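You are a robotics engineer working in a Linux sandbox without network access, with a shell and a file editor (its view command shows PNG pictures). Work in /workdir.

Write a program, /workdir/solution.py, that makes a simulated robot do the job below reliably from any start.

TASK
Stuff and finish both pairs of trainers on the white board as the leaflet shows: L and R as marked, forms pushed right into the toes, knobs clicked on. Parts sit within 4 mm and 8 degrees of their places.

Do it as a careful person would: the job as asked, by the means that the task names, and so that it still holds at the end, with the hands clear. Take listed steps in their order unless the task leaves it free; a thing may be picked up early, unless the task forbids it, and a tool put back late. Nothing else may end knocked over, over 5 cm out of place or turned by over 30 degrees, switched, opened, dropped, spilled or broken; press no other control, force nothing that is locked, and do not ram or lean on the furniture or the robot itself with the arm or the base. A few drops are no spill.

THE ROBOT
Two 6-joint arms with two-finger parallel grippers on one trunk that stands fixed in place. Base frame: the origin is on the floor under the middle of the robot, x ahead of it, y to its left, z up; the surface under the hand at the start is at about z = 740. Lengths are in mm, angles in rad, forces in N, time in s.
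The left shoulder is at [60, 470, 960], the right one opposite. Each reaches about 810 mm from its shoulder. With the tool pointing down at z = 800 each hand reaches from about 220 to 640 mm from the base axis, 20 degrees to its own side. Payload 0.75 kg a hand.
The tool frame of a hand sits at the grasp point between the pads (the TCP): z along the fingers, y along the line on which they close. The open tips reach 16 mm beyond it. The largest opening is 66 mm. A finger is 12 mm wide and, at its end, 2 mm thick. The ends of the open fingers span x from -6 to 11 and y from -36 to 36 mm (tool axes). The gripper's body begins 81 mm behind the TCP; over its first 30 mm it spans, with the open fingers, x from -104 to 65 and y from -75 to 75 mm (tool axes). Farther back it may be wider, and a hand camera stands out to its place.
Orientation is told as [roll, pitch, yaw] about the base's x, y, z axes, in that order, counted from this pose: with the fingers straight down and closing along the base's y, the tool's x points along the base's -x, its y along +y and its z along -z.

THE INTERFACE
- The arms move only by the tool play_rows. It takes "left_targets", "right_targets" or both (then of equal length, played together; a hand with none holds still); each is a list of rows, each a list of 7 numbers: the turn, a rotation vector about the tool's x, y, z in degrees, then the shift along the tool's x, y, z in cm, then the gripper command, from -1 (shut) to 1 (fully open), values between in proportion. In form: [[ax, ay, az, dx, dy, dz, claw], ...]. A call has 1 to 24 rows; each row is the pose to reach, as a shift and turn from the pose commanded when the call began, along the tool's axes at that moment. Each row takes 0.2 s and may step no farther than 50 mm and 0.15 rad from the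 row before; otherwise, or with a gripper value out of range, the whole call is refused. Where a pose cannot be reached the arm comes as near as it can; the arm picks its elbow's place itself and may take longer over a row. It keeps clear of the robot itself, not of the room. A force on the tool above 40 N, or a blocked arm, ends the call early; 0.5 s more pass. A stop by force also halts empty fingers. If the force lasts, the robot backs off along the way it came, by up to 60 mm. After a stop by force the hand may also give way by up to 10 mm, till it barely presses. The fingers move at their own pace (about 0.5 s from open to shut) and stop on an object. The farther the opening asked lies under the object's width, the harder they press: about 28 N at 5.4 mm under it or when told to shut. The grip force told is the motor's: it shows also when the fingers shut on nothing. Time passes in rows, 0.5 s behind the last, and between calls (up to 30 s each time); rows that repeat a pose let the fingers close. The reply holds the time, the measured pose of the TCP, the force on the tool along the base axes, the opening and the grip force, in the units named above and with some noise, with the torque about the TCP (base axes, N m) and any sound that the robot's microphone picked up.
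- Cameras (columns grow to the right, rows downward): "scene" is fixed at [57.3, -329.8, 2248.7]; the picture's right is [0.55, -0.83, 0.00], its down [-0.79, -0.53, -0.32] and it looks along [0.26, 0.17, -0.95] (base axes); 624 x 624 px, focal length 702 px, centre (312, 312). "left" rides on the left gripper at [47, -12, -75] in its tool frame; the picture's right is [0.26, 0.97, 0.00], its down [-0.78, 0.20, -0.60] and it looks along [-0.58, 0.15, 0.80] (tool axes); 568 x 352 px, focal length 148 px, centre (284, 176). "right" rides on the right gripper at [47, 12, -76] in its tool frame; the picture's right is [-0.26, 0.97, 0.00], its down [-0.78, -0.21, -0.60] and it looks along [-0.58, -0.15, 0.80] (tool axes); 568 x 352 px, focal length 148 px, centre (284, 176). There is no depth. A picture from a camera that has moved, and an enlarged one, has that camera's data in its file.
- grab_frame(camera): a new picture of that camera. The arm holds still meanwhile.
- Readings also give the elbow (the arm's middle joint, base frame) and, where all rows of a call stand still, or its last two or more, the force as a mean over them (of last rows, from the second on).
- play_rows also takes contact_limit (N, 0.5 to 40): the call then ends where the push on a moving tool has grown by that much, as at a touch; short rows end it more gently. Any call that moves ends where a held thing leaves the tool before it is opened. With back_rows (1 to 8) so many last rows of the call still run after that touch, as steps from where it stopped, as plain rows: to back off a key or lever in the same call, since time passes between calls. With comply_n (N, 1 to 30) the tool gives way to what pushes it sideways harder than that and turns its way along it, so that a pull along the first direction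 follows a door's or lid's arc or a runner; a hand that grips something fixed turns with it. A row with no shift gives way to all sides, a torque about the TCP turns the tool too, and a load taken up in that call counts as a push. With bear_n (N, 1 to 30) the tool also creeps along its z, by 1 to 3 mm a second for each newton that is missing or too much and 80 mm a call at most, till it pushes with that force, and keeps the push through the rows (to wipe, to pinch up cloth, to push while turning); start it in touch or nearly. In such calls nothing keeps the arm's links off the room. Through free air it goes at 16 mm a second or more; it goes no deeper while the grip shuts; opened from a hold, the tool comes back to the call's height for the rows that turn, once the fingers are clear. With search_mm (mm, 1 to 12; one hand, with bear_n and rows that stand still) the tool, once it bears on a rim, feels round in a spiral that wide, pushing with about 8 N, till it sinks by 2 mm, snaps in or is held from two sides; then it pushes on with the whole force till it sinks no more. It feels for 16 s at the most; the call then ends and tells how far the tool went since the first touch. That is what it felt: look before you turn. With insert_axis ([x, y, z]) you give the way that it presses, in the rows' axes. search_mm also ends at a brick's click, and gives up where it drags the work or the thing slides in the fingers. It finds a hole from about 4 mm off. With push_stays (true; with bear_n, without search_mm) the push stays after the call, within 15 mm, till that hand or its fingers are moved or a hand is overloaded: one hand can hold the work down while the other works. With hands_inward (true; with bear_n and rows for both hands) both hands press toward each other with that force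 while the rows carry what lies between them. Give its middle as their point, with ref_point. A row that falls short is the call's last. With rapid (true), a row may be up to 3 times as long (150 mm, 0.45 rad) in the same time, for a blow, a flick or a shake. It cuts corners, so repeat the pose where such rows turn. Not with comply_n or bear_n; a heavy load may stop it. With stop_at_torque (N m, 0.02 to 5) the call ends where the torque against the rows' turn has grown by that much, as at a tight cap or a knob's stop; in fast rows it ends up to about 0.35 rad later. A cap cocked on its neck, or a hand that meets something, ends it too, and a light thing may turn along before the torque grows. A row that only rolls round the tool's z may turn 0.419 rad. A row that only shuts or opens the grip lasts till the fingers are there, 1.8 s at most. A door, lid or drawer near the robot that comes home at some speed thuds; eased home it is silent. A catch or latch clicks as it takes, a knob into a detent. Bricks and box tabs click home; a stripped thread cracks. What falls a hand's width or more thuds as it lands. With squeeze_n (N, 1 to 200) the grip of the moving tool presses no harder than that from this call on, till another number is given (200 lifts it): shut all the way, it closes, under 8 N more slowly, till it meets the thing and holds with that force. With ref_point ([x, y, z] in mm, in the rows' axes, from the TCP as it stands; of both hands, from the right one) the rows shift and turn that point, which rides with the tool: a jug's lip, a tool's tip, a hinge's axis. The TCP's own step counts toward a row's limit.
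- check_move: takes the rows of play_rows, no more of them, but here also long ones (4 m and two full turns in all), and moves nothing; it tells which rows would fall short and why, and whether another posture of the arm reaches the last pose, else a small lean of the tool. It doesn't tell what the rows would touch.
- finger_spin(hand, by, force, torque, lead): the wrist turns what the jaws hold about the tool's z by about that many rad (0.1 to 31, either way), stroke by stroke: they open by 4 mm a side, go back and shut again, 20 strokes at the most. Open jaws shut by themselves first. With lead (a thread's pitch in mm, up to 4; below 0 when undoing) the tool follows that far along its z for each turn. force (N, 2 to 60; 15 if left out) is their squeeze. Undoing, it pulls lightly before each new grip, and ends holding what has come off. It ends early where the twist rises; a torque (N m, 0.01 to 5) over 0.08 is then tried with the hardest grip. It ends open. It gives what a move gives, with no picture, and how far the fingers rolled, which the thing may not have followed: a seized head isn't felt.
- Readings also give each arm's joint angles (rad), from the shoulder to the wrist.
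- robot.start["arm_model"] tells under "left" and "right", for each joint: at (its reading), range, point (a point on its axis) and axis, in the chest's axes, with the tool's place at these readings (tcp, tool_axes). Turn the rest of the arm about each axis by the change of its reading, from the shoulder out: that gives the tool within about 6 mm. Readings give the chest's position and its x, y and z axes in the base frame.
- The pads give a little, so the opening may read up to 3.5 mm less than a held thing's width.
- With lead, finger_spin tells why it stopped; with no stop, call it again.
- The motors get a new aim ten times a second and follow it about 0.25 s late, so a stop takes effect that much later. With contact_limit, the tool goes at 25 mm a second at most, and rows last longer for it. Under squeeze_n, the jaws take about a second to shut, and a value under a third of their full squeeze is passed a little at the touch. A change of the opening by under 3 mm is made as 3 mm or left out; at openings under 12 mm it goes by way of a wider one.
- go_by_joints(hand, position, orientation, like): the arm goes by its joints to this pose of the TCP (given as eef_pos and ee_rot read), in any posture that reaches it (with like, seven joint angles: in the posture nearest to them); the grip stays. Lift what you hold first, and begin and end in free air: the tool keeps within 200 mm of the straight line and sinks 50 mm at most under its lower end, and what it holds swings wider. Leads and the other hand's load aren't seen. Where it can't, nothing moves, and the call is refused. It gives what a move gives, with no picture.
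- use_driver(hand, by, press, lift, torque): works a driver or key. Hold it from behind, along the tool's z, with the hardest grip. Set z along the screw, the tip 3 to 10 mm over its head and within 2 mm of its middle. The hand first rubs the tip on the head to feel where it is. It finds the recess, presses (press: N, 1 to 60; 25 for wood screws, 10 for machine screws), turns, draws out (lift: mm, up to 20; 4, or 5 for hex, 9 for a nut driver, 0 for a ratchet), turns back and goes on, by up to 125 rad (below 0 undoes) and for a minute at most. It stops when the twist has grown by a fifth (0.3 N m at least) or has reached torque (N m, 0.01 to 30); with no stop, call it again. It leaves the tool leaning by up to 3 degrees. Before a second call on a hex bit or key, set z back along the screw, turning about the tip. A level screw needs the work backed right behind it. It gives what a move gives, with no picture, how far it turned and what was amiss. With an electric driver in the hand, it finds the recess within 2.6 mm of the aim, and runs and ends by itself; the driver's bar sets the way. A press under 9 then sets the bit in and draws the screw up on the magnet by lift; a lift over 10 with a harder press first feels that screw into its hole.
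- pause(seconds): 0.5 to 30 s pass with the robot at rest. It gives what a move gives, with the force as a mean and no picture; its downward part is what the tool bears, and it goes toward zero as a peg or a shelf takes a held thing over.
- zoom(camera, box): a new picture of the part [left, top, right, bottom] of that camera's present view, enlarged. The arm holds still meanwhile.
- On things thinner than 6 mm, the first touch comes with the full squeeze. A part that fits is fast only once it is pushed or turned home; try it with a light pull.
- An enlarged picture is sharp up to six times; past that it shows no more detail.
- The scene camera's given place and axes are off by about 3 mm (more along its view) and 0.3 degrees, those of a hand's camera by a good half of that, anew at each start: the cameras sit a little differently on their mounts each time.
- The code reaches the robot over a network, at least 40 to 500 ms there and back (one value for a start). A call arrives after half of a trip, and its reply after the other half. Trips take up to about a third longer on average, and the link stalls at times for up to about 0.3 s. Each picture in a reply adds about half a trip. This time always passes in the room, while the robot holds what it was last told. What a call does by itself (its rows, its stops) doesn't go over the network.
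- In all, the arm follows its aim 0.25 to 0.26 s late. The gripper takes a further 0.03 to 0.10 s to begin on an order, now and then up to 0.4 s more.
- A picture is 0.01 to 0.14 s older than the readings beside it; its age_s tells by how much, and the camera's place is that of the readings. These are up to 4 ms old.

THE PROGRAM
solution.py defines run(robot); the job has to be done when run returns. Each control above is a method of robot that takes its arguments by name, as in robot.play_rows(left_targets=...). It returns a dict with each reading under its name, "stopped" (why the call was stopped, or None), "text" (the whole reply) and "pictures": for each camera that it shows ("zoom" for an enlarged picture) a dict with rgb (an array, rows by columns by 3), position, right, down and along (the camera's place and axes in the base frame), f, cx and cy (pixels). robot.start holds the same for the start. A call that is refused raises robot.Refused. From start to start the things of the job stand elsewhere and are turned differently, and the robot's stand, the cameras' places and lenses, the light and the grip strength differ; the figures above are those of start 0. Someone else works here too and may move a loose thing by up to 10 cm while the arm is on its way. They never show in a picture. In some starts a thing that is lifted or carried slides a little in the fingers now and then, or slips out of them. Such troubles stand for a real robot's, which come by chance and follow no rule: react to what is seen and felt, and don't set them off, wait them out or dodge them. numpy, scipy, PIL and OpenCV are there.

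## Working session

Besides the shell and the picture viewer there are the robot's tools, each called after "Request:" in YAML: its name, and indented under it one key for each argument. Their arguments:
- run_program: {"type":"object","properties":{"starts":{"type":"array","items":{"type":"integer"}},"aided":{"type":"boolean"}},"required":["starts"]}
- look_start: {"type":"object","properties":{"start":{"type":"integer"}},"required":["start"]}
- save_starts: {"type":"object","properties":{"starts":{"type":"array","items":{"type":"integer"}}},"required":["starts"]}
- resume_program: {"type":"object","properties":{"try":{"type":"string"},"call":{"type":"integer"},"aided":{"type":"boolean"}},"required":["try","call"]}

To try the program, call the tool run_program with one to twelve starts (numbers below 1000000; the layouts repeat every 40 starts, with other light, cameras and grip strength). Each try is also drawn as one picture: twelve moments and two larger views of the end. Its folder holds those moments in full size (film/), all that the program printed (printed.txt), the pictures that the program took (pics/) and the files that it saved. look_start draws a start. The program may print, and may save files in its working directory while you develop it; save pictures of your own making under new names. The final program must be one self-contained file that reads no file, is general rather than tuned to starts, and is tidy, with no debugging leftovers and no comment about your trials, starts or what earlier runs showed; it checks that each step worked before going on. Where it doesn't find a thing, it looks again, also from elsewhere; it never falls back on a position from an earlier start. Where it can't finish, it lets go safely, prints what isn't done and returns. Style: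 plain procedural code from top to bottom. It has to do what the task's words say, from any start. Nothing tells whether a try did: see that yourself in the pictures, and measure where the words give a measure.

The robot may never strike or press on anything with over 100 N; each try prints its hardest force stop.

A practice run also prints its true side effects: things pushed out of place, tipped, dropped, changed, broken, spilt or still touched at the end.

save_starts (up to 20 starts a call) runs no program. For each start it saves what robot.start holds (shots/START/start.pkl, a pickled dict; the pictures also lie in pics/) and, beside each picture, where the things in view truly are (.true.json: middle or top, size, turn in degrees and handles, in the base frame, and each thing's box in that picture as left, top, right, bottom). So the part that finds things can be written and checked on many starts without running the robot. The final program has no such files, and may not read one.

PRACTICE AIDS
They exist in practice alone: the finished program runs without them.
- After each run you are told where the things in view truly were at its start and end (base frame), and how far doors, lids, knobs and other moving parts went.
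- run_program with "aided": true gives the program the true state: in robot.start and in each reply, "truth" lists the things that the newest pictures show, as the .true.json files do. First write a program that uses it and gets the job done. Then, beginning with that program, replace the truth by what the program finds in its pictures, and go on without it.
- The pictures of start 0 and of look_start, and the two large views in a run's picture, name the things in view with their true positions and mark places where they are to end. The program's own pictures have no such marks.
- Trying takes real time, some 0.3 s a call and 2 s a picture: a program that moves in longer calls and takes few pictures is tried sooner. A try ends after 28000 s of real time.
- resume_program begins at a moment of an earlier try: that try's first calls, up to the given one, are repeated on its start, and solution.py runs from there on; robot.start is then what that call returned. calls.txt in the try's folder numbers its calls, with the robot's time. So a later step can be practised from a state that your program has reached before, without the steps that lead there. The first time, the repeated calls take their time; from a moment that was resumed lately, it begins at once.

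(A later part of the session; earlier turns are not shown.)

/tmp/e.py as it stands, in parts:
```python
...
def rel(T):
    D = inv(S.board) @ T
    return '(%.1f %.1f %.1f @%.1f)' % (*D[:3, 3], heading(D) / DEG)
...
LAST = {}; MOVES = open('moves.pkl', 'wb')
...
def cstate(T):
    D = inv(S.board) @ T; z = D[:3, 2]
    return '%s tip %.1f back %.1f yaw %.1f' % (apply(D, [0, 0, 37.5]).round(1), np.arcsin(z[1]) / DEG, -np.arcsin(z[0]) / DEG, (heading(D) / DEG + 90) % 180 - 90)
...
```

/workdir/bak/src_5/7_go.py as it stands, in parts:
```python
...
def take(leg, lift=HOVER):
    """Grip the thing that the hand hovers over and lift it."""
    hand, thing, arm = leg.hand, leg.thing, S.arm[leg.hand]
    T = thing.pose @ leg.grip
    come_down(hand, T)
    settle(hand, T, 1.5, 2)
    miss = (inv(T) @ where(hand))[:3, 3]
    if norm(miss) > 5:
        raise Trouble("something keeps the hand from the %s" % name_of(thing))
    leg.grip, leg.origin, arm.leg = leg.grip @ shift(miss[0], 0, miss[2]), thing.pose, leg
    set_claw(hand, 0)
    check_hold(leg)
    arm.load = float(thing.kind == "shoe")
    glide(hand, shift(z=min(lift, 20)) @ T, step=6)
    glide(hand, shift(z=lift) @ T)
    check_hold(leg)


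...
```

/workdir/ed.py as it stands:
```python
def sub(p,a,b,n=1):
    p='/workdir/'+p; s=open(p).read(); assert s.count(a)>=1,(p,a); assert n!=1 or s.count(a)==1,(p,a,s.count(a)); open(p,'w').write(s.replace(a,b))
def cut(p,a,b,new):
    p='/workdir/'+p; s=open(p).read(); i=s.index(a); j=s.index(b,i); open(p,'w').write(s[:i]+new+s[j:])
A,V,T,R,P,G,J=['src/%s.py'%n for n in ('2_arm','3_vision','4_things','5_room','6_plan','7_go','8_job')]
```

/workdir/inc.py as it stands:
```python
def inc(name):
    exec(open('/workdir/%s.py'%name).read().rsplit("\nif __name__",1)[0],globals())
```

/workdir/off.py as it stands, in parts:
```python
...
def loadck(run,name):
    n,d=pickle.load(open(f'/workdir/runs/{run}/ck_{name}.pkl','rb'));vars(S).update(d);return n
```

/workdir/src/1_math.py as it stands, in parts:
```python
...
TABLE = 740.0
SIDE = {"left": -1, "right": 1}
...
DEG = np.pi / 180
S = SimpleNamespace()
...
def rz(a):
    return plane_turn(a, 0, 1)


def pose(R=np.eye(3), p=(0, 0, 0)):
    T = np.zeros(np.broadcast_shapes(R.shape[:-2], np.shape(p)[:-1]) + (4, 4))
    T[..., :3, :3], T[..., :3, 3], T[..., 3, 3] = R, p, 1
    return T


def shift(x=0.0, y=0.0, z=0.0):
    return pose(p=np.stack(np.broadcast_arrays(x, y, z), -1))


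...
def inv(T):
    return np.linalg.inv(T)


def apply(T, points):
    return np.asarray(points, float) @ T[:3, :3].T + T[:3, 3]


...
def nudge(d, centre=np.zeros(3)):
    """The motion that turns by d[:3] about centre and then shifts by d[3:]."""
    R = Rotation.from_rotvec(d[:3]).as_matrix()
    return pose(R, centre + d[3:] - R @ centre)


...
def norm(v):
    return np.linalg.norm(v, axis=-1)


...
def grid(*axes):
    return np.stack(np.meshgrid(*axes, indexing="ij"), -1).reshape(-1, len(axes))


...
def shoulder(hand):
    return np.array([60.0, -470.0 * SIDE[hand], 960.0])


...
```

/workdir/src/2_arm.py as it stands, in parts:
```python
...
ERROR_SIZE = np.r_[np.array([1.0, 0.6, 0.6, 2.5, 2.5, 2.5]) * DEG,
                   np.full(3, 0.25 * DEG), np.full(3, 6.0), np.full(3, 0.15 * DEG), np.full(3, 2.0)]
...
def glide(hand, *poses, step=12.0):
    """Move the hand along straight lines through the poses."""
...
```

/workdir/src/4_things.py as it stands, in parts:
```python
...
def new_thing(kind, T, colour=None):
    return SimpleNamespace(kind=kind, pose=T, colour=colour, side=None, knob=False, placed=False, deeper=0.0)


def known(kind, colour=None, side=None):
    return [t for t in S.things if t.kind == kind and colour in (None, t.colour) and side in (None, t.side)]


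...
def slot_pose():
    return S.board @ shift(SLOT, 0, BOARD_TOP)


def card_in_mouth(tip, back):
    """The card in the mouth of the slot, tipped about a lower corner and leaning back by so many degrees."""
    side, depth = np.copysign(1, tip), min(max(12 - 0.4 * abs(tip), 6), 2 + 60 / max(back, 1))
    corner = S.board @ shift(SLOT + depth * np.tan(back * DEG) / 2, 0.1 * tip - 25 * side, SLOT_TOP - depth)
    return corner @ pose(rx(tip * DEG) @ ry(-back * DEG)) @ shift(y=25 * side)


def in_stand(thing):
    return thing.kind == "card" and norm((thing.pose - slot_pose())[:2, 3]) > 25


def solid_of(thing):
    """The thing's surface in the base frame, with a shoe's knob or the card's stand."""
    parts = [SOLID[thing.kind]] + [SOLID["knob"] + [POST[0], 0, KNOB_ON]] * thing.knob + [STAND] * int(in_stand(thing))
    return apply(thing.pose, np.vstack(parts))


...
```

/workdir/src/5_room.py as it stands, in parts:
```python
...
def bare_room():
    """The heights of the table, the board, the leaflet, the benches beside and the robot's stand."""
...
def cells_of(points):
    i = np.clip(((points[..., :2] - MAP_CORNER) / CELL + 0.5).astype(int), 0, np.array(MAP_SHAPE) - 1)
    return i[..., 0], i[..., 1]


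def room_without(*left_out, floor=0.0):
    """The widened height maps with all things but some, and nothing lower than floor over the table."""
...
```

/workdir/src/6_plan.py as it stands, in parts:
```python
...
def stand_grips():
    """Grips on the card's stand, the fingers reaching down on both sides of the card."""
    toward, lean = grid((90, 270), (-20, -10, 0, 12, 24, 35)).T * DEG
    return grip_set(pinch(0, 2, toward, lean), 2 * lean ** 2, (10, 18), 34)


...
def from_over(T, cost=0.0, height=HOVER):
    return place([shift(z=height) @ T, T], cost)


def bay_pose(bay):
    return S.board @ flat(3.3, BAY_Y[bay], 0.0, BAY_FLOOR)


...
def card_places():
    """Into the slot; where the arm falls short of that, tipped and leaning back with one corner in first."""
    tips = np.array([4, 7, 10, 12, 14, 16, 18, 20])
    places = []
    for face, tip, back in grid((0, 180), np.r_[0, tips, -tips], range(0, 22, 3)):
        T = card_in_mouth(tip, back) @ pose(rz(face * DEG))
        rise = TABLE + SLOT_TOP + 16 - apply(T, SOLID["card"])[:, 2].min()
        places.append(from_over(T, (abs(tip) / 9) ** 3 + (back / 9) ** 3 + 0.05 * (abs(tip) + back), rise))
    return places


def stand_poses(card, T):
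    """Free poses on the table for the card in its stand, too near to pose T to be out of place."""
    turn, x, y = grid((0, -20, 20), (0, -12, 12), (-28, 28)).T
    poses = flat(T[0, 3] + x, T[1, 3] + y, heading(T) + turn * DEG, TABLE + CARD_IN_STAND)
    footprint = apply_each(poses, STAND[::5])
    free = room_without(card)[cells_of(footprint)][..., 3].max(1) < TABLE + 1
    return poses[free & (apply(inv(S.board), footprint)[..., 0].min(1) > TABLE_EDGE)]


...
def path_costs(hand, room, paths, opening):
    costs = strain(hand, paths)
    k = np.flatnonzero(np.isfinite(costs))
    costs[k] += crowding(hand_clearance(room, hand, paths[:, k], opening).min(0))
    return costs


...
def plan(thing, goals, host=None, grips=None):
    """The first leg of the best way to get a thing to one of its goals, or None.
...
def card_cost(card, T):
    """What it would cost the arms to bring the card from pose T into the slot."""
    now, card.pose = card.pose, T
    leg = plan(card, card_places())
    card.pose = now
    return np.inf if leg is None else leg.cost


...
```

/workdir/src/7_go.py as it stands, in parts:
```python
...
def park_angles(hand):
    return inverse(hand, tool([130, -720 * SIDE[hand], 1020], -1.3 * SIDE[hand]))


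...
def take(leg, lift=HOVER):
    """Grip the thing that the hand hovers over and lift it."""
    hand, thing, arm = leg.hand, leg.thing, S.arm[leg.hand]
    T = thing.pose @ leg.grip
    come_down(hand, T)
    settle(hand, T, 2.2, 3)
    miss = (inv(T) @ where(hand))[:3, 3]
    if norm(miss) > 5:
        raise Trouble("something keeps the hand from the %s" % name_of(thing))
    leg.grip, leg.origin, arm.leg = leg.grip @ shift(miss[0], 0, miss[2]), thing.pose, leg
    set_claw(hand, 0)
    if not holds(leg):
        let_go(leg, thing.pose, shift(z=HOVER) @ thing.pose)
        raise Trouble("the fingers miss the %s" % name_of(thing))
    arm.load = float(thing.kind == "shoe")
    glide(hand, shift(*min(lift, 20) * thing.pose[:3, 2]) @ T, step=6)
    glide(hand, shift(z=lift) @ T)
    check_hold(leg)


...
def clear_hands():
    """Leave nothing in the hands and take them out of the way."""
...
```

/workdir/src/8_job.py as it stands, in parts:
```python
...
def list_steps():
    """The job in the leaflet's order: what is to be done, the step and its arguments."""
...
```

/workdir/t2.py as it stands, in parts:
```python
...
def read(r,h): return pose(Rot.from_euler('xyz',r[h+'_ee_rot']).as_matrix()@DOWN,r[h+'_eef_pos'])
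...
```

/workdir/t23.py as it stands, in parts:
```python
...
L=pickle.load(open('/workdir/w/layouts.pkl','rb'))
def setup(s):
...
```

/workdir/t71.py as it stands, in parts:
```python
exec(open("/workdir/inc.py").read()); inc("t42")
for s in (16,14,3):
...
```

```bash
cd /workdir && python3 - <<'EOF'
exec(open('/workdir/ed.py').read())
sub(G,'glide(hand, shift(*min(lift, 20) * thing.pose[:3, 2]) @ T, step=6)','glide(hand, shift(z=min(lift, 20)) @ T, step=6)')
sub(P,'[4, 7, 10, 12, 14, 16, 18, 20]','[4, 7, 10, 12, 14, 16]')
sub(P,'(abs(tip) / 9) ** 3 + (back / 9) ** 3','(abs(tip) / 8) ** 3 + (back / 10) ** 3')
sub(P,'grid((0, -20, 20), (0, -12, 12), (-28, 28))','grid((0, -23, 23), (0, -14, 14), (-36, 36))')
sub(T,'min(max(12 - 0.4 * abs(tip), 6), 2','min(12 - 0.4 * abs(tip), 2')
EOF
cat > t73.py <<'EOF'
exec(open("/workdir/inc.py").read()); inc("t72")
import time
for run in sys.argv[1:]:
    loadck(run,'01'); S.things=known('card'); c=S.things[0]
    for bay in range(4):
        g=new_thing('shoe',bay_pose(bay)); g.knob=True; S.things.append(g)
    t=time.time(); print(run,rel(c.pose),card_cost(c,c.pose))
    spots=[from_over(T,card_cost(c,T)) for T in stand_poses(c,c.pose)]; print([(rel(s.path[-1]),round(s.cost,1)) for s in spots if np.isfinite(s.cost)],len(spots),'%.0fs'%(time.time()-t))
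    leg=plan(c,spots,grips=stand_grips()); c.pose=leg.path[-1]; leg=plan(c,card_places()); G=grid((0, 180), (25, *range(32, 61, 4)), (0, -6, 6, -12, 12, -17, 17, -21, 21))
    print('  ->',rel(c.pose),leg.hand,'%.1f'%leg.cost,G[np.argmin(abs(leg.grips.poses - leg.grip).sum((1, 2)))],cstate(leg.path[-1]))
    places=card_places(); paths=np.stack([p.path for p in places],1); room=room_without(c); rng=np.random.default_rng(0); out=[]
    for i in range(14):
        g=leg.grip@nudge(np.r_[rng.normal(0,1.3*DEG,3),rng.normal(0,1.0,3)]); cs=path_costs(leg.hand,room,paths@g,58)+[p.cost for p in places]
        out.append(cstate(places[cs.argmin()].path[-1]).replace('tip ','').replace(' back ','/') if np.isfinite(cs.min()) else 'NONE')
    print('  ',out,flush=True)
EOF
python3 t73.py 063_start6 063_start14 063_start16
```

```text
063_start6 -186,-159,4@-89 inf
[('-185,-123,5@-89', np.float64(33.3)), ('-199,-123,5@-89', np.float64(25.3)), ('-171,-123,5@-89', np.float64(36.3)), ('-185,-123,5@-66', np.float64(22.7))] 9 2s
  -> -185,-123,5@-66 left 22.7 [  0  36 -12] tip 15.4 back 15.0
   ['13.3/18.0', '15.4/15.0', '15.2/18.0', '13.3/18.0', '15.4/15.0', '15.2/18.0', '15.2/18.0', '13.3/18.0', '15.4/15.0', '15.2/18.0', '15.4/15.0', '13.3/18.0', '15.4/15.0', '13.3/18.0']
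063_start14 -169,-168,5@-89 inf
[('-183,-132,5@-89', np.float64(23.5)), ('-183,-132,5@-66', np.float64(20.0))] 6 1s
  -> -183,-132,5@-66 left 20.0 [  0  40 -12] tip 15.6 back 12.0
   ['15.6/12.0', '13.5/15.0', '15.4/15.0', '13.5/15.0', '15.6/12.0', '15.4/15.0', '15.4/15.0', '13.5/15.0', '15.6/12.0', '15.4/15.0', '15.6/12.0', '9.5/18.0', '15.6/12.0', '13.5/15.0']
063_start16 -180,-129,4@73 inf
[('-180,-93,5@73', np.float64(26.6)), ('-194,-93,5@73', np.float64(24.9)), ('-180,-165,5@96', np.float64(20.8)), ('-180,-93,5@96', np.float64(20.9)), ('-194,-165,5@96', np.float64(19.1)), ('-194,-93,5@96', np.float64(16.6))] 12 2s
  -> -194,-93,5@96 left 16.6 [180  44 -12] tip 11.7 back 12.0
   ['15.8/9.0', '11.7/12.0', '15.6/12.0', '15.8/9.0', '13.8/9.0', '15.8/9.0', '15.8/9.0', '15.8/9.0', '11.7/12.0', '13.7/12.0', '11.7/12.0', '11.7/12.0', '13.8/9.0', '9.7/15.0']
```

```bash
cd /workdir && python3 - <<'EOF'
exec(open('/workdir/ed.py').read())
sub(P,'(abs(tip) / 8) ** 3 + (back / 10) ** 3','(abs(tip) / 7.5) ** 3 + (back / 11) ** 3')
EOF
python3 t73.py 063_start6 063_start14 063_start16 | grep -v float64; grep -v "CHECK\|sight\|fingers\|held\|let go" runs/057_start3/log.txt | grep -A100 "STEP 6 " | cut -c1-200 | head -70
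```

```text
063_start6 -186,-159,4@-89 inf
  -> -185,-123,5@-66 left 23.6 [  0  36 -12] tip 15.4 back 15.0
   ['13.3/18.0', '13.3/18.0', '15.2/18.0', '13.3/18.0', '15.4/15.0', '15.2/18.0', '15.2/18.0', '13.3/18.0', '13.3/18.0', '15.2/18.0', '15.4/15.0', '13.3/18.0', '15.4/15.0', '13.3/18.0']
063_start14 -169,-168,5@-89 inf
  -> -183,-132,5@-66 left 21.3 [  0  40 -12] tip 15.6 back 12.0
   ['15.6/12.0', '13.5/15.0', '15.4/15.0', '13.5/15.0', '15.6/12.0', '15.4/15.0', '15.4/15.0', '13.5/15.0', '13.5/15.0', '15.4/15.0', '15.6/12.0', '9.5/18.0', '13.5/15.0', '13.5/15.0']
063_start16 -180,-129,4@73 inf
  -> -194,-93,5@96 left 16.9 [180  44 -12] tip 11.7 back 12.0
   ['15.8/9.0', '11.7/12.0', '15.6/12.0', '15.8/9.0', '11.7/12.0', '15.8/9.0', '15.8/9.0', '15.8/9.0', '9.7/15.0', '13.7/12.0', '11.7/12.0', '11.7/12.0', '11.7/12.0', '9.7/15.0']
[254] STEP 6 bring_near (0,) cpu 11
[254] STEP 7 put_form (0,) cpu 12
[254]  leg form cost 4.4 [('l', 4, '(-11.2 151.3 78.0 @0.8)')]
[270]   AFTER shoe (4.5 150.5 8.0 @0.8) tilt 0 form [-38.  -1.  35.] yaw 0 tilt 0
[270] STEP 8 drag_form (0,) cpu 16
[302]   dragged -61,-1,51 -32,2,48 -63,-0,52 -32,-2,50 -62,-1,51 -34,-2,52 -62,-0,51 -35,-1,52 -64,0,50 -33,-1,52 -63,0,43 shoe (9.5 147.5 8.0 @2.8) tilt 0 form [29.9 -3.3 35. ] yaw 0 tilt 0
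[302] STEP 9 push_form (0,) cpu 16
[322]   RESULT seen 48.3 24/36 shoe (10.5 146.5 8.0 @2.8) tilt 0 form [47.9 -3.2 35. ] yaw -2 tilt 0
[322]   pushed True -44,-2,42 -30,0,26 -22,-1,26 -19,-0,27 -15,-2,31 -12,-3,37 -9,-3,40 -11,-0,43 -6,-2,43 -7,-1,43
[322] STEP 10 seat_shoe (0,) cpu 17
[322]  leg black L shoe cost 3.3 [('l', 216, '(3.3 150.0 8.0 @-0.0)')]
[341]  leg black L shoe cost 3.3 [('l', 225, '(3.3 150.0 8.0 @-0.0)')]
[343] STEP 11 bring_near (1,) cpu 17
[343]  leg black R shoe cost 8.3 [('r', 29, '(-60.0 -313.0 0.0 @90.0)')]
[368] STEP 12 put_form (1,) cpu 25
[368]  leg form cost 3.0 [('r', 0, '(-59.0 -328.0 70.0 @90.1)')]
[385]   AFTER shoe (-60.5 -312.2 0.0 @89.8) tilt 0 form [-38.    0.7  35. ] yaw 2 tilt 0
[385] STEP 13 drag_form (1,) cpu 28
[427]   dragged -62,-2,51 -35,-1,48 -63,-3,51 -45,-4,52 -62,-2,51 -46,-4,52 -63,-3,51 -44,-4,52 -63,-2,51 -47,-4,51 -63,-2,50 -48,-2,51 -62,-2,49 -35,0,52 -61,-1,43 shoe (-59.5 -313.2 0.0 @92.8) tilt 
[427] STEP 14 push_form (1,) cpu 29
[447]   RESULT seen None 5/36 shoe (-60.5 -313.2 0.0 @92.8) tilt 0 form [45.9 -1.7 35. ] yaw -1 tilt 0
[447]   pushed False -45,-0,41 -30,-0,24 -22,0,23 -18,1,27 -15,3,33 -11,4,37 -9,1,42 -12,0,43 -8,0,41 -9,-0,41
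[468]   RESULT seen None 6/36 shoe (-60.5 -313.2 0.0 @91.8) tilt 0 form [47.   0.1 35. ] yaw -1 tilt 0
[468]   pushed True -45,0,40 -31,-1,25 -22,-0,24 -18,1,28 -15,3,33 -12,6,37 -9,0,42 -12,-1,42 -7,1,42 -7,0,42
[468] STEP 15 seat_shoe (1,) cpu 30
[468]  leg black R shoe cost 5.0 [('r', 29, '(3.3 50.0 8.0 @-0.0)')]
[488]  leg black R shoe cost 5.1 [('l', 229, '(3.3 50.0 8.0 @-0.0)')]
[493] STEP 16 bring_near (2,) cpu 30
[493] STEP 17 put_form (2,) cpu 31
[493]  leg form cost 5.3 [('r', 4, '(-11.4 -52.5 79.5 @4.7)')]
[513]   AFTER shoe (9.6 -49.5 8.0 @-2.2) tilt 0 form [-30.1   2.3  35. ] yaw 2 tilt 0
[513] STEP 18 drag_form (2,) cpu 32
[540]   dragged -61,1,51 -32,1,50 -60,1,51 -35,3,52 -58,4,51 -34,2,52 -59,3,50 -33,4,51 -59,3,45 shoe (8.7 -47.5 7.0 @-2.2) tilt 1 form [28.9  3.3 37. ] yaw 1 tilt 1
[540] STEP 19 push_form (2,) cpu 32
[560]   RESULT seen None 14/36 shoe (7.6 -49.5 8.0 @0.8) tilt 0 form [46.   0.5 35. ] yaw 0 tilt 0
[560]   pushed True -43,-1,41 -30,1,26 -23,3,26 -19,1,29 -16,-0,32 -11,-2,37 -9,-2,40 -12,-0,43 -7,3,43 -6,5,43
[560] STEP 20 seat_shoe (2,) cpu 32
[560]  leg orange L shoe cost 3.4 [('r', 26, '(3.3 -50.0 8.0 @-0.0)')]
[578]  leg orange L shoe cost 3.3 [('r', 26, '(3.3 -50.0 8.0 @-0.0)')]
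[580] STEP 21 bring_near (3,) cpu 33
[580] Trouble: no grip and no way are free
[580] RECOVER
[591] survey True (-583.7 33.7 -740.0 @-0.2)  off [-3.26  3.4   0.  ]
[591] Trouble: no grip and no way are free
[591] RECOVER
[600] survey True (-583.7 33.7 -740.0 @-0.2)  off [-3.26  3.4   0.  ]
[600] Trouble: no grip and no way are free
[600] RECOVER
[609] survey True (-583.7 33.7 -740.0 @-0.2)  off [-3.26  3.4   0.  ]
[609] Trouble: no grip and no way are free
[609] RECOVER
[618] survey True (-583.7 33.7 -740.0 @-0.2)  off [-3.26  3.4   0.  ]
[618] Trouble: no grip and no way are free
[618] FAILED at 21 a form in the toe of the orange R trainer
[619] END black L shoe shoe (3.5 149.5 8.0 @-0.2) tilt 0 form [48.  -2.7 35. ] yaw -1 tilt 0
[619] END black R shoe shoe (3.1 50.5 8.0 @-0.2) tilt 0 form [47.  -0.3 35. ] yaw 0 tilt 0
[619] END orange R shoe shoe (2.2 -150.5 8.0 @-1.2) tilt 0
[619] END orange L shoe shoe (1.6 -51.5 8.0 @-0.2) tilt 0 form [45.   1.3 35. ] yaw 0 tilt 0
[619] END black size ring (-164.6 -99.8 0.0 @46.8) 0
[619] END orange size ring (-201.3 -44.6 0.0 @3.8) 0
[619] END yellow lot card (-174.8 -159.7 5.0 @84.8) 0
[619] END lacing knob (-164.3 185.2 0.0 @13.8) 0
[619] END lacing knob (-146.7 99.2 0.0 @36.8) 0
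[619] END lacing knob (-207.9 55.4 0.0 @168.8) 0
[619] END lacing knob (-156.1 14.2 0.0 @59.8) 0
```

```bash
cd /workdir && cat > dry.py <<'EOF'
"kinematic dry run of the real steps: python3 dry.py N... (N<20 real layouts, else mixed and jittered ones)"
exec(open('/workdir/t23.py').read().split("if __name__")[0])
import io, contextlib
def layout(n):
    rng=np.random.default_rng(n); setup(n%20)
    if n>=20:
        far=lambda: max(min(norm((t.pose[:3,3]-shoulder(h))[:2]) for h in SIDE) for t in S.things)
        old=S.board; B=[L[j][0] for j in range(20) if abs(L[j][0][0,3]-old[0,3])<60 and abs(L[j][0][1,3]-old[1,3])<65]
        for _ in range(20):
            new=B[rng.integers(len(B))]; D=new@inv(old)
            if max(min(norm(((D@t.pose)[:3,3]-shoulder(h))[:2]) for h in SIDE) for t in S.things)<690: break
        else: new=old; D=np.eye(4)
        S.board=new; S.room=bare_room()
        for t in S.things: t.pose=D@t.pose
        for t in S.things:
            room=room_without(t); pts=apply(inv(t.pose),solid_of(t))[::7]
            for _ in range(30):
                T=shift(*rng.uniform(-30,30,2))@t.pose@pose(rz(rng.uniform(-1,1)*(0.12 if t.kind=='card' else 0.45)+np.pi*(t.kind in('form','shoe') and rng.random()<0.15)))
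                P=apply(T,pts)
                if room[cells_of(P)][:,5].max()<TABLE+1 and apply(inv(S.board),P)[:,0].min()>-232: t.pose=T; break
    for h in SIDE:
        e=np.r_[rng.normal(0,1,12)*ERROR_SIZE[:12]*0.6,np.zeros(6)]*(n>=20)
        S.arm[h]=SimpleNamespace(errors=e,load=0.0,claw=1.0,leg=None,q=park_angles(h),lost=False,width=66)
    S.stuffed,S.missed_at,S.stand_was,S.robot=set(),None,None,SimpleNamespace(Refused=KeyError)
def follow(hand,path,**k): S.arm[hand].q=np.array(path[-1]); S.snapped=True
def set_claw(hand,width,**k):
    a=S.arm[hand]; a.claw=width/33-1; a.width=np.mean(a.leg.grips.widths) if a.leg else width
def sight(hand,thing,radius=7):
    if thing.kind=='card' and not in_stand(thing): thing.pose=slot_pose()
    return True
def measure_grip(leg): pass
def look_into(shoe): return 46
def survey(): clear_hands()
def review(bay): return True
_fetch=fetch
def fetch(leg):
    OUT.append('%s%s%.0f%s'%(leg.thing.kind[0],leg.hand[0].upper(),leg.cost,'' if leg.last else '>(%s)'%rel(leg.path[-1]))); _fetch(leg)
def dry(n,stop=99):
    global OUT
    layout(n); OUT=[]; t0=time.time(); steps=list_steps(); ok=True
    for i,st in list(enumerate(steps))[1:stop]:
        buf=io.StringIO()
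        with contextlib.redirect_stdout(buf):
            try: ok=any(st[1](*st[2:]) for _ in range(14))
            except Trouble as e: print(e); ok=False
        if buf.getvalue() or not ok: OUT.append('[%s %d %s%s: %s]'%('NOTE' if ok else 'FAILED',i,st[1].__name__,st[2:],buf.getvalue().strip()))
        if not ok: break
    print(n,S.board[:2,3].round(),'OK' if ok else 'FAIL','%.0fs'%(time.time()-t0),' '.join(OUT),flush=True)
if __name__=='__main__':
    for n in sys.argv[1:]: dry(int(n))
EOF
cat > d.sh <<'EOF'
#!/bin/bash
# ./d.sh FIRST LAST OUT : dry runs on two processors
cd /workdir; export OMP_NUM_THREADS=1 OPENBLAS_NUM_THREADS=1
seq $1 $2 | xargs -P2 -n2 python3 dry.py > w/$3.txt 2>&1
EOF
chmod +x d.sh; ./d.sh 0 19 d0; sort -n w/d0.txt | cut -c1-330
```

```text
0 [487. -28.] OK 22s sR7 sL3 sL4 sR3 fL3 fL5 fR3 fR3 kL3 kL3 kR3 kR4 rL4 rR6 cR3
1 [437. -37.] OK 22s sR4 sL3 sL4 sR3 fL4 fL6>(-167,250,0@-149) fL3 fR3 fR4 kL3 kL3 kR3 kR3 rL8 rR6 cR3
2 [487.  68.] OK 23s sR7>(-35,-150,16@90) sL3 sL3 sL3 sR3 fL3 fL3 fR7 fR3 kL3 kL3 kL3 kR3 rR7>(-185,-200,0@0) rL4 rR17 cL4
3 [587. -30.] FAIL 24s sR8>(-35,50,16@90) sL4 sL9>(-35,-50,16@119) sR4 sL7>(120,450,0@90) sL4 sR3 sR4 fL4 sR9 fR3 sR6 fR5 [FAILED 21 bring_near(3,): no grip and no way are free]
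4 [487.  18.] OK 19s sR7>(-35,-50,16@119) sL3 sL3 sL3 sR3 fL3 fL3 fR4 fR3 kL3 kL3 kR3 kR3 rL4 rR6 cR4
5 [537.  66.] OK 29s sR7>(-35,-150,16@59) sL3 sL3 sL3 sR3 fL3 fL4 sR7 fR3 sR4 fR4 kL3 kL6 kL3 kR3 rR7>(-203,-100,0@0) rL4 rL5 cL3
6 [587.  15.] OK 27s sR9>(-35,-50,16@-90) sL4 sL9>(-35,-50,16@90) sR4 sL3 sR4 sR3 fL4 fL6 sR7 fR3 sR4 fR4 kL3 kL4 kR4 kR3 rL4 rR6 cR25 cL22
7 [487.  72.] OK 26s sR7>(3,-50,8@180) sL3 sL3 sL3 sR3 fL3 fL6>(-167,250,0@-149) fL3 fR6 fR4 kL4 kL5 kL6 kR3 rL4 rL6 cL3
8 [487.  16.] OK 20s sR7>(-35,-50,16@119) sL3 sL3 sL3 sR3 fL3 fL6 fR4 fR3 kL3 kL3 kR3 kR3 rL4 rR5 cL3
9 [487. -86.] OK 26s sR4 sL10>(0,-49,16@59) sR3 sL6>(65,450,0@0) sL3 sR3 sR3 fL3 fR4 fR4 fL6>(-203,250,0@90) fR3 kL3 kR3 kR3 kR4 rR4 rR5 cR3
10 [487. 119.] OK 23s sR6>(3,-150,8@180) sL3 sL3 sL3 sR3 fL3 fL4 fR6>(-185,-300,0@-59) fL3 fR5 kL3 kL3 kL3 kR3 rL4 rL6 cL3
11 [437. -40.] OK 26s sR7>(3,150,8@180) sL3 sL3 sL5 sR3 fL3 fL5 fR3 fR3 kL3 kL3 kR3 kR4 rL4 rR7>(-45,-250,0@0) rR4 cR3
12 [587.  65.] OK 32s sR8>(-35,-50,16@-90) sL3 sL6>(10,450,0@150) sL3 sL4 sR6>(65,-450,0@-90) sR3 fL4 fL4 sR8 fR3 sR5 fR5 kL3 kL3 kL5 kR3 rL4 rR7 cL8
13 [537. 115.] OK 23s sR7>(-35,-150,16@59) sL3 sL3 sL3 sR3 fL3 fL6 fR10>(-203,-300,0@-90) fL7 fR5 kL3 kL3 kL4 kR3 rL4 rL5 cL3
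14 [587.  23.] OK 31s sR8>(-35,-50,16@-59) sL4 sL8>(3,-50,8@180) sR4 sL3 sR4 sR3 fL4 fL7 sR7 fR3 sR4 fR4 kL3 kL6 kR4 kR3 rL4 rR5 cR19 cL16
15 [537.  69.] OK 32s sR7>(-35,-150,16@59) sL3 sL3 sL5 sR3 fL3 fL6>(-167,250,0@29) fL3 sR7 fR3 sR4 fR4 kL3 kL3 kL5 kR3 rL4 rL6 cR6 cL3
16 [587.  12.] OK 30s sR9>(0,-50,16@59) sL4 sL9>(-35,-50,16@90) sR4 sL4 sR4 sR3 fL4 fL7 sR7 fR4 sR4 fR4 kL4 kL4 kR4 kR3 rL4 rR6 cR26 cL23
17 [537.  66.] OK 30s sR7>(-35,-50,16@-59) sL3 sL3 sL3 sR3 fL3 fL3 sR7 fR3 sR4 fR7>(-167,-250,0@0) fR4 kL3 kL3 kL3 kR3 rL4 rL17 cL3
18 [587. -42.] OK 36s sR8>(-35,50,16@59) sL3 sL11>(-90,400,0@90) sL8>(3,50,8@180) sR4 sL8>(10,450,0@0) sL5 sR3 sR3 fL8>(-185,450,0@-120) fL4 sL8 fL3 sL5 fR5 fR3 kL4 kL4 kR3 kR3 rL4 rR6 cR11
19 [487. 115.] OK 25s sR7>(3,-150,8@0) sL3 sL3 sL3 sR3 fL3 fL3 fR7>(-185,-300,0@-59) fL3 fR5 kL3 kL3 kL3 kL3 rL4 rL6 cL3
```

```bash
cd /workdir; (./d.sh 20 79 d1 > /dev/null 2>&1 &) ; grep -n "sight.*False\|Trouble\|lookout" runs/057_start17/log.txt runs/057_start5/log.txt | cut -c1-170 | head -40; grep -c "sight.*True" runs/057*/log.txt; grep -h "sight.*False" runs/057*/log.txt | awk '{print $3,$4,$5}' | sort | uniq -c
```

```text
runs/057_start17/log.txt:102:[303]   sight black R shoe False 10/72 (1.9 49.6 8.0 @0.1) moved [0. 0.] truth-me [-51.   0.   5.] yaw -1.1 tilt 6/0
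runs/057_start17/log.txt:103:[303] Trouble: the black R shoe is not where it was
runs/057_start17/log.txt:105:[315] lookout [506.35 191.22 740.  ] True
runs/057_start17/log.txt:106:[317] lookout [506.32  61.22 740.  ] True
runs/057_start17/log.txt:278:[743]   sight knob False 21/48 (-147.8 18.6 0.0 @0.0) moved [0. 0.] truth-me [-0.2  1.   0.2] tilt 0/0
runs/057_start17/log.txt:279:[743] Trouble: the knob is not where it was
runs/057_start17/log.txt:283:[756]   sight knob False 16/48 (-147.8 18.7 0.0 @0.0) moved [0. 0.] truth-me [-0.3  1.   0.2] tilt 0/0
runs/057_start17/log.txt:284:[756] Trouble: the knob is not where it was
runs/057_start17/log.txt:288:[769]   sight knob False 18/48 (-147.8 18.6 0.0 @0.0) moved [0. 0.] truth-me [-0.2  1.   0.2] tilt 0/0
runs/057_start17/log.txt:289:[769] Trouble: the knob is not where it was
runs/057_start17/log.txt:293:[782]   sight knob False 17/48 (-147.8 18.6 0.0 @0.0) moved [0. 0.] truth-me [-0.2  1.   0.2] tilt 0/0
runs/057_start17/log.txt:294:[782] Trouble: the knob is not where it was
runs/057_start17/log.txt:298:[795]   sight knob False 17/48 (-147.8 18.6 0.0 @0.0) moved [0. 0.] truth-me [-0.3  1.   0.2] tilt 0/0
runs/057_start17/log.txt:299:[795] Trouble: the knob is not where it was
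runs/057_start5/log.txt:4:[47] lookout [ 369.51 -196.61  740.  ] True
runs/057_start5/log.txt:10:[55] Trouble: the right arm was stopped: stopped in row 5 (right hand): the held thing left the tool; the commanded pose is now the measured on
runs/057_start5/log.txt:36:[172] Trouble: something keeps the hand from the black R shoe
runs/057_start5/log.txt:41:[193] Trouble: something keeps the hand from the black R shoe
runs/057_start5/log.txt:46:[214] Trouble: something keeps the hand from the black R shoe
runs/057_start5/log.txt:55:[259] Trouble: something keeps the hand from the black R shoe
runs/057_start5/log.txt:68:[306] Trouble: something keeps the hand from the orange L shoe
runs/057_start5/log.txt:130:[570] Trouble: the form does not move in the black L shoe
runs/057_start5/log.txt:151:[666] Trouble: the form does not move in the black L shoe
runs/057_start5/log.txt:210:[879] Trouble: the form does not move in the black R shoe
runs/057_start5/log.txt:301:[1110] Trouble: the right arm was stopped: stopped in row 4 (right hand): the held thing left the tool; the commanded pose is now the measured
runs/057_start5/log.txt:353:[1286] Trouble: something keeps the hand from the orange R shoe
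runs/057_start5/log.txt:400:[1506] Trouble: something keeps the hand from the knob
runs/057_start5/log.txt:424:[1610]   sight knob False 18/48 (-142.3 35.8 0.0 @-0.2) moved [0. 0.] truth-me [0.2 0.5 0.2] tilt 0/0
runs/057_start5/log.txt:425:[1610] Trouble: the knob is not where it was
runs/057_start5/log.txt:430:[1632] Trouble: something keeps the hand from the knob
runs/057_start5/log.txt:435:[1654] Trouble: something keeps the hand from the knob
runs/057_start5/log.txt:450:[1770] Trouble: something keeps the hand from the orange L shoe
runs/057_start5/log.txt:462:[1816] Trouble: something keeps the hand from the knob
runs/057_start5/log.txt:467:[1838] Trouble: something keeps the hand from the knob
runs/057_start5/log.txt:497:[1958] Trouble: something keeps the hand from the black ring
runs/057_start5/log.txt:503:[2080] Trouble: the black ring does not go in
runs/057_start5/log.txt:505:[2095] lookout [369.03 -66.61 740.  ] True
runs/057_start5/log.txt:506:[2100] lookout [509.03 -66.09 740.  ] True
runs/057_start5/log.txt:507:[2103] lookout [368.54  63.39 740.  ] True
runs/057_start5/log.txt:508:[2105] lookout [508.54  63.91 740.  ] True
runs/057_start10/log.txt:88
runs/057_start14/log.txt:115
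runs/057_start15/log.txt:89
runs/057_start16/log.txt:103
runs/057_start17/log.txt:79
runs/057_start18/log.txt:114
runs/057_start2/log.txt:96
runs/057_start3/log.txt:61
runs/057_start5/log.txt:172
runs/057_start6/log.txt:108
      2 black R shoe
      1 card False 14/43
      1 card False 17/42
      1 card False 4/43
      1 card False 5/43
      1 form False 11/46
      1 knob False 16/48
      2 knob False 17/48
      2 knob False 18/48
      1 knob False 20/48
      1 knob False 21/48
      2 orange R shoe
```

```bash
cd /workdir && cat sh.py | head -20; ls runs/057_start17/v07[45]*; ls runs/057_start5/v16[01]*; sed -n 30,47p runs/057_start5/log.txt | cut -c1-200; sed -n 398,402p runs/057_start5/log.txt | cut -c1-200; grep RECOVER runs/057_start5/log.txt | cut -c1-120
```

```text
"python3 sh.py cols scale RUN/vNNNN ... : sheet of kept views"
exec(open('/workdir/off.py').read())
ims=[]
for a in sys.argv[3:]:
  for p in sorted(glob.glob(f'/workdir/runs/{a}*.pkl')):
    v=getview(p); im=img(v,.6,mask='-m' in a)
    if im.shape[0]>400: im=cv2.resize(im,(568,568),interpolation=cv2.INTER_AREA)[108:460]
    ims.append(cv2.putText(im.copy(),p.split('/')[-2][4:]+' '+p.split('/')[-1][1:-4],(4,16),0,.55,(255,255,0),1))
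util.sheet(ims,'/workdir/w/a.png',int(sys.argv[1]),float(sys.argv[2]))
runs/057_start17/v0741_sight_shoe.pkl
runs/057_start17/v0743_sight_knob.pkl
runs/057_start17/v0752_table.pkl
runs/057_start17/v0756_sight_knob.pkl
runs/057_start5/v1608_sight_shoe.pkl
runs/057_start5/v1610_sight_knob.pkl
[139]  leg black R shoe cost 3.1 [('l', 4, '(3.3 50.0 8.0 @0.0)')]
[141]   sight black R shoe True 111/128 (16.4 472.2 0.0 @-70.3) moved [-1.3 -0.4] truth-me [ 3.2 -1.6 -0. ] yaw 0.1 tilt 0/0
[153]   held width 18.5 q [ 0.67  0.85  0.86 -0.24  1.09  0.79] truth-me [ 6.1  5.2 -7.5] yaw -8.0 tilt 9/0
[161]   let go dp [ 1.2 -2.9  6.8] dr [-0.9 -1.3 -1. ] 18.7
[163]  leg black R shoe cost 3.1 [('l', 4, '(3.3 50.0 8.0 @0.0)')]
[165]   sight black R shoe True 120/140 (3.0 65.8 12.4 @-6.9) moved [-0.3 15.8] truth-me [ 0.1 -1.4  0.9] yaw -0.3 tilt 7/6
[172] Trouble: something keeps the hand from the black R shoe
[172] RECOVER left dp [-2.7  0.4 -4.3] dr [-0.2  0.3 -0.5]
[184] survey True (-538.8 -62.0 -740.0 @-0.2)  off [ 1.37 -2.27  0.  ]
[184]  leg black R shoe cost 3.1 [('l', 4, '(3.3 50.0 8.0 @0.0)')]
[186]   sight black R shoe True 123/133 (2.8 65.8 12.5 @-6.9) moved [-0.3  0.1] truth-me [ 0.3 -1.5  0.8] yaw -0.3 tilt 7/6
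[193] Trouble: something keeps the hand from the black R shoe
[193] RECOVER left dp [-2.5 -1.7 -4.4] dr [-0.4 -0.1 -0.2]
[205] survey True (-538.8 -62.0 -740.0 @-0.2)  off [ 1.37 -2.27  0.  ]
[205]  leg black R shoe cost 3.1 [('l', 4, '(3.3 50.0 8.0 @0.0)')]
[207]   sight black R shoe True 117/137 (3.1 66.0 12.3 @-6.9) moved [0.3 0.1] truth-me [ 0.1 -1.5  1. ] yaw -0.3 tilt 7/7
[214] Trouble: something keeps the hand from the black R shoe
[214] RECOVER left dp [-4.6 -3.3 -4.1] dr [-0.2  0.1 -0.4]
[1497]  leg knob cost 3.1 [('l', 64, '(44.6 49.2 76.0 @-165.5)')]
[1499]   sight knob True 79/88 (-201.0 119.7 -0.0 @-0.2) moved [-0.7  1.4] truth-me [ 1.3 -1.2  0.3] tilt 0/0
[1506] Trouble: something keeps the hand from the knob
[1506] RECOVER left dp [ 0.2 -3.5  4.5] dr [-1.4 -0.3 -0.1]
[1518] survey True (-538.8 -62.0 -740.0 @-0.2)  off [ 1.37 -2.27  0.  ]
[55] RECOVER right dp [ 1.5  1.2 26.4] dr [ 0.5 -0.5 -0.5]
[172] RECOVER left dp [-2.7  0.4 -4.3] dr [-0.2  0.3 -0.5]
[193] RECOVER left dp [-2.5 -1.7 -4.4] dr [-0.4 -0.1 -0.2]
[214] RECOVER left dp [-4.6 -3.3 -4.1] dr [-0.2  0.1 -0.4]
[259] RECOVER left dp [-3.9 -2.6 -4.2] dr [-0.2  0.2 -0.9]
[306] RECOVER left dp [-2.  -3.4  6. ] dr [-0.5  0.2 -0.3]
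[570] RECOVER
[666] RECOVER
[879] RECOVER
[1110] RECOVER
[1286] RECOVER right dp [1.4 0.3 5.3] dr [-0.3 -0.1  0.4]
[1506] RECOVER left dp [ 0.2 -3.5  4.5] dr [-1.4 -0.3 -0.1]
[1610] RECOVER
[1632] RECOVER left dp [-1.1 -2.6  4.2] dr [-0.9  0.2 -0.5]
[1654] RECOVER left dp [-0.6 -4.6  5.2] dr [-1.6 -0.3 -0.6]
[1770] RECOVER left dp [-2.7 -2.   4.2] dr [-0.  -0.1 -0.8]
[1816] RECOVER left dp [ 0.6 -4.   5.5] dr [-1.2 -0.3 -0.9]
[1838] RECOVER left dp [ 0.5 -4.5  7.3] dr [-1.4 -0.5 -0.8]
[1958] RECOVER left dp [-2.3 -4.4  7.3] dr [-1.4  0.  -0.6]
[2080] RECOVER
[2106] RECOVER
[2121] RECOVER
```

```bash
cd /workdir; wc -l src/*; cat w/d1.txt | cut -c1-220 | tail -70
```

```text
  162 src/1_math.py
  172 src/2_arm.py
  306 src/3_vision.py
  363 src/4_things.py
  107 src/5_room.py
  287 src/6_plan.py
  263 src/7_go.py
  342 src/8_job.py
 2002 total
```

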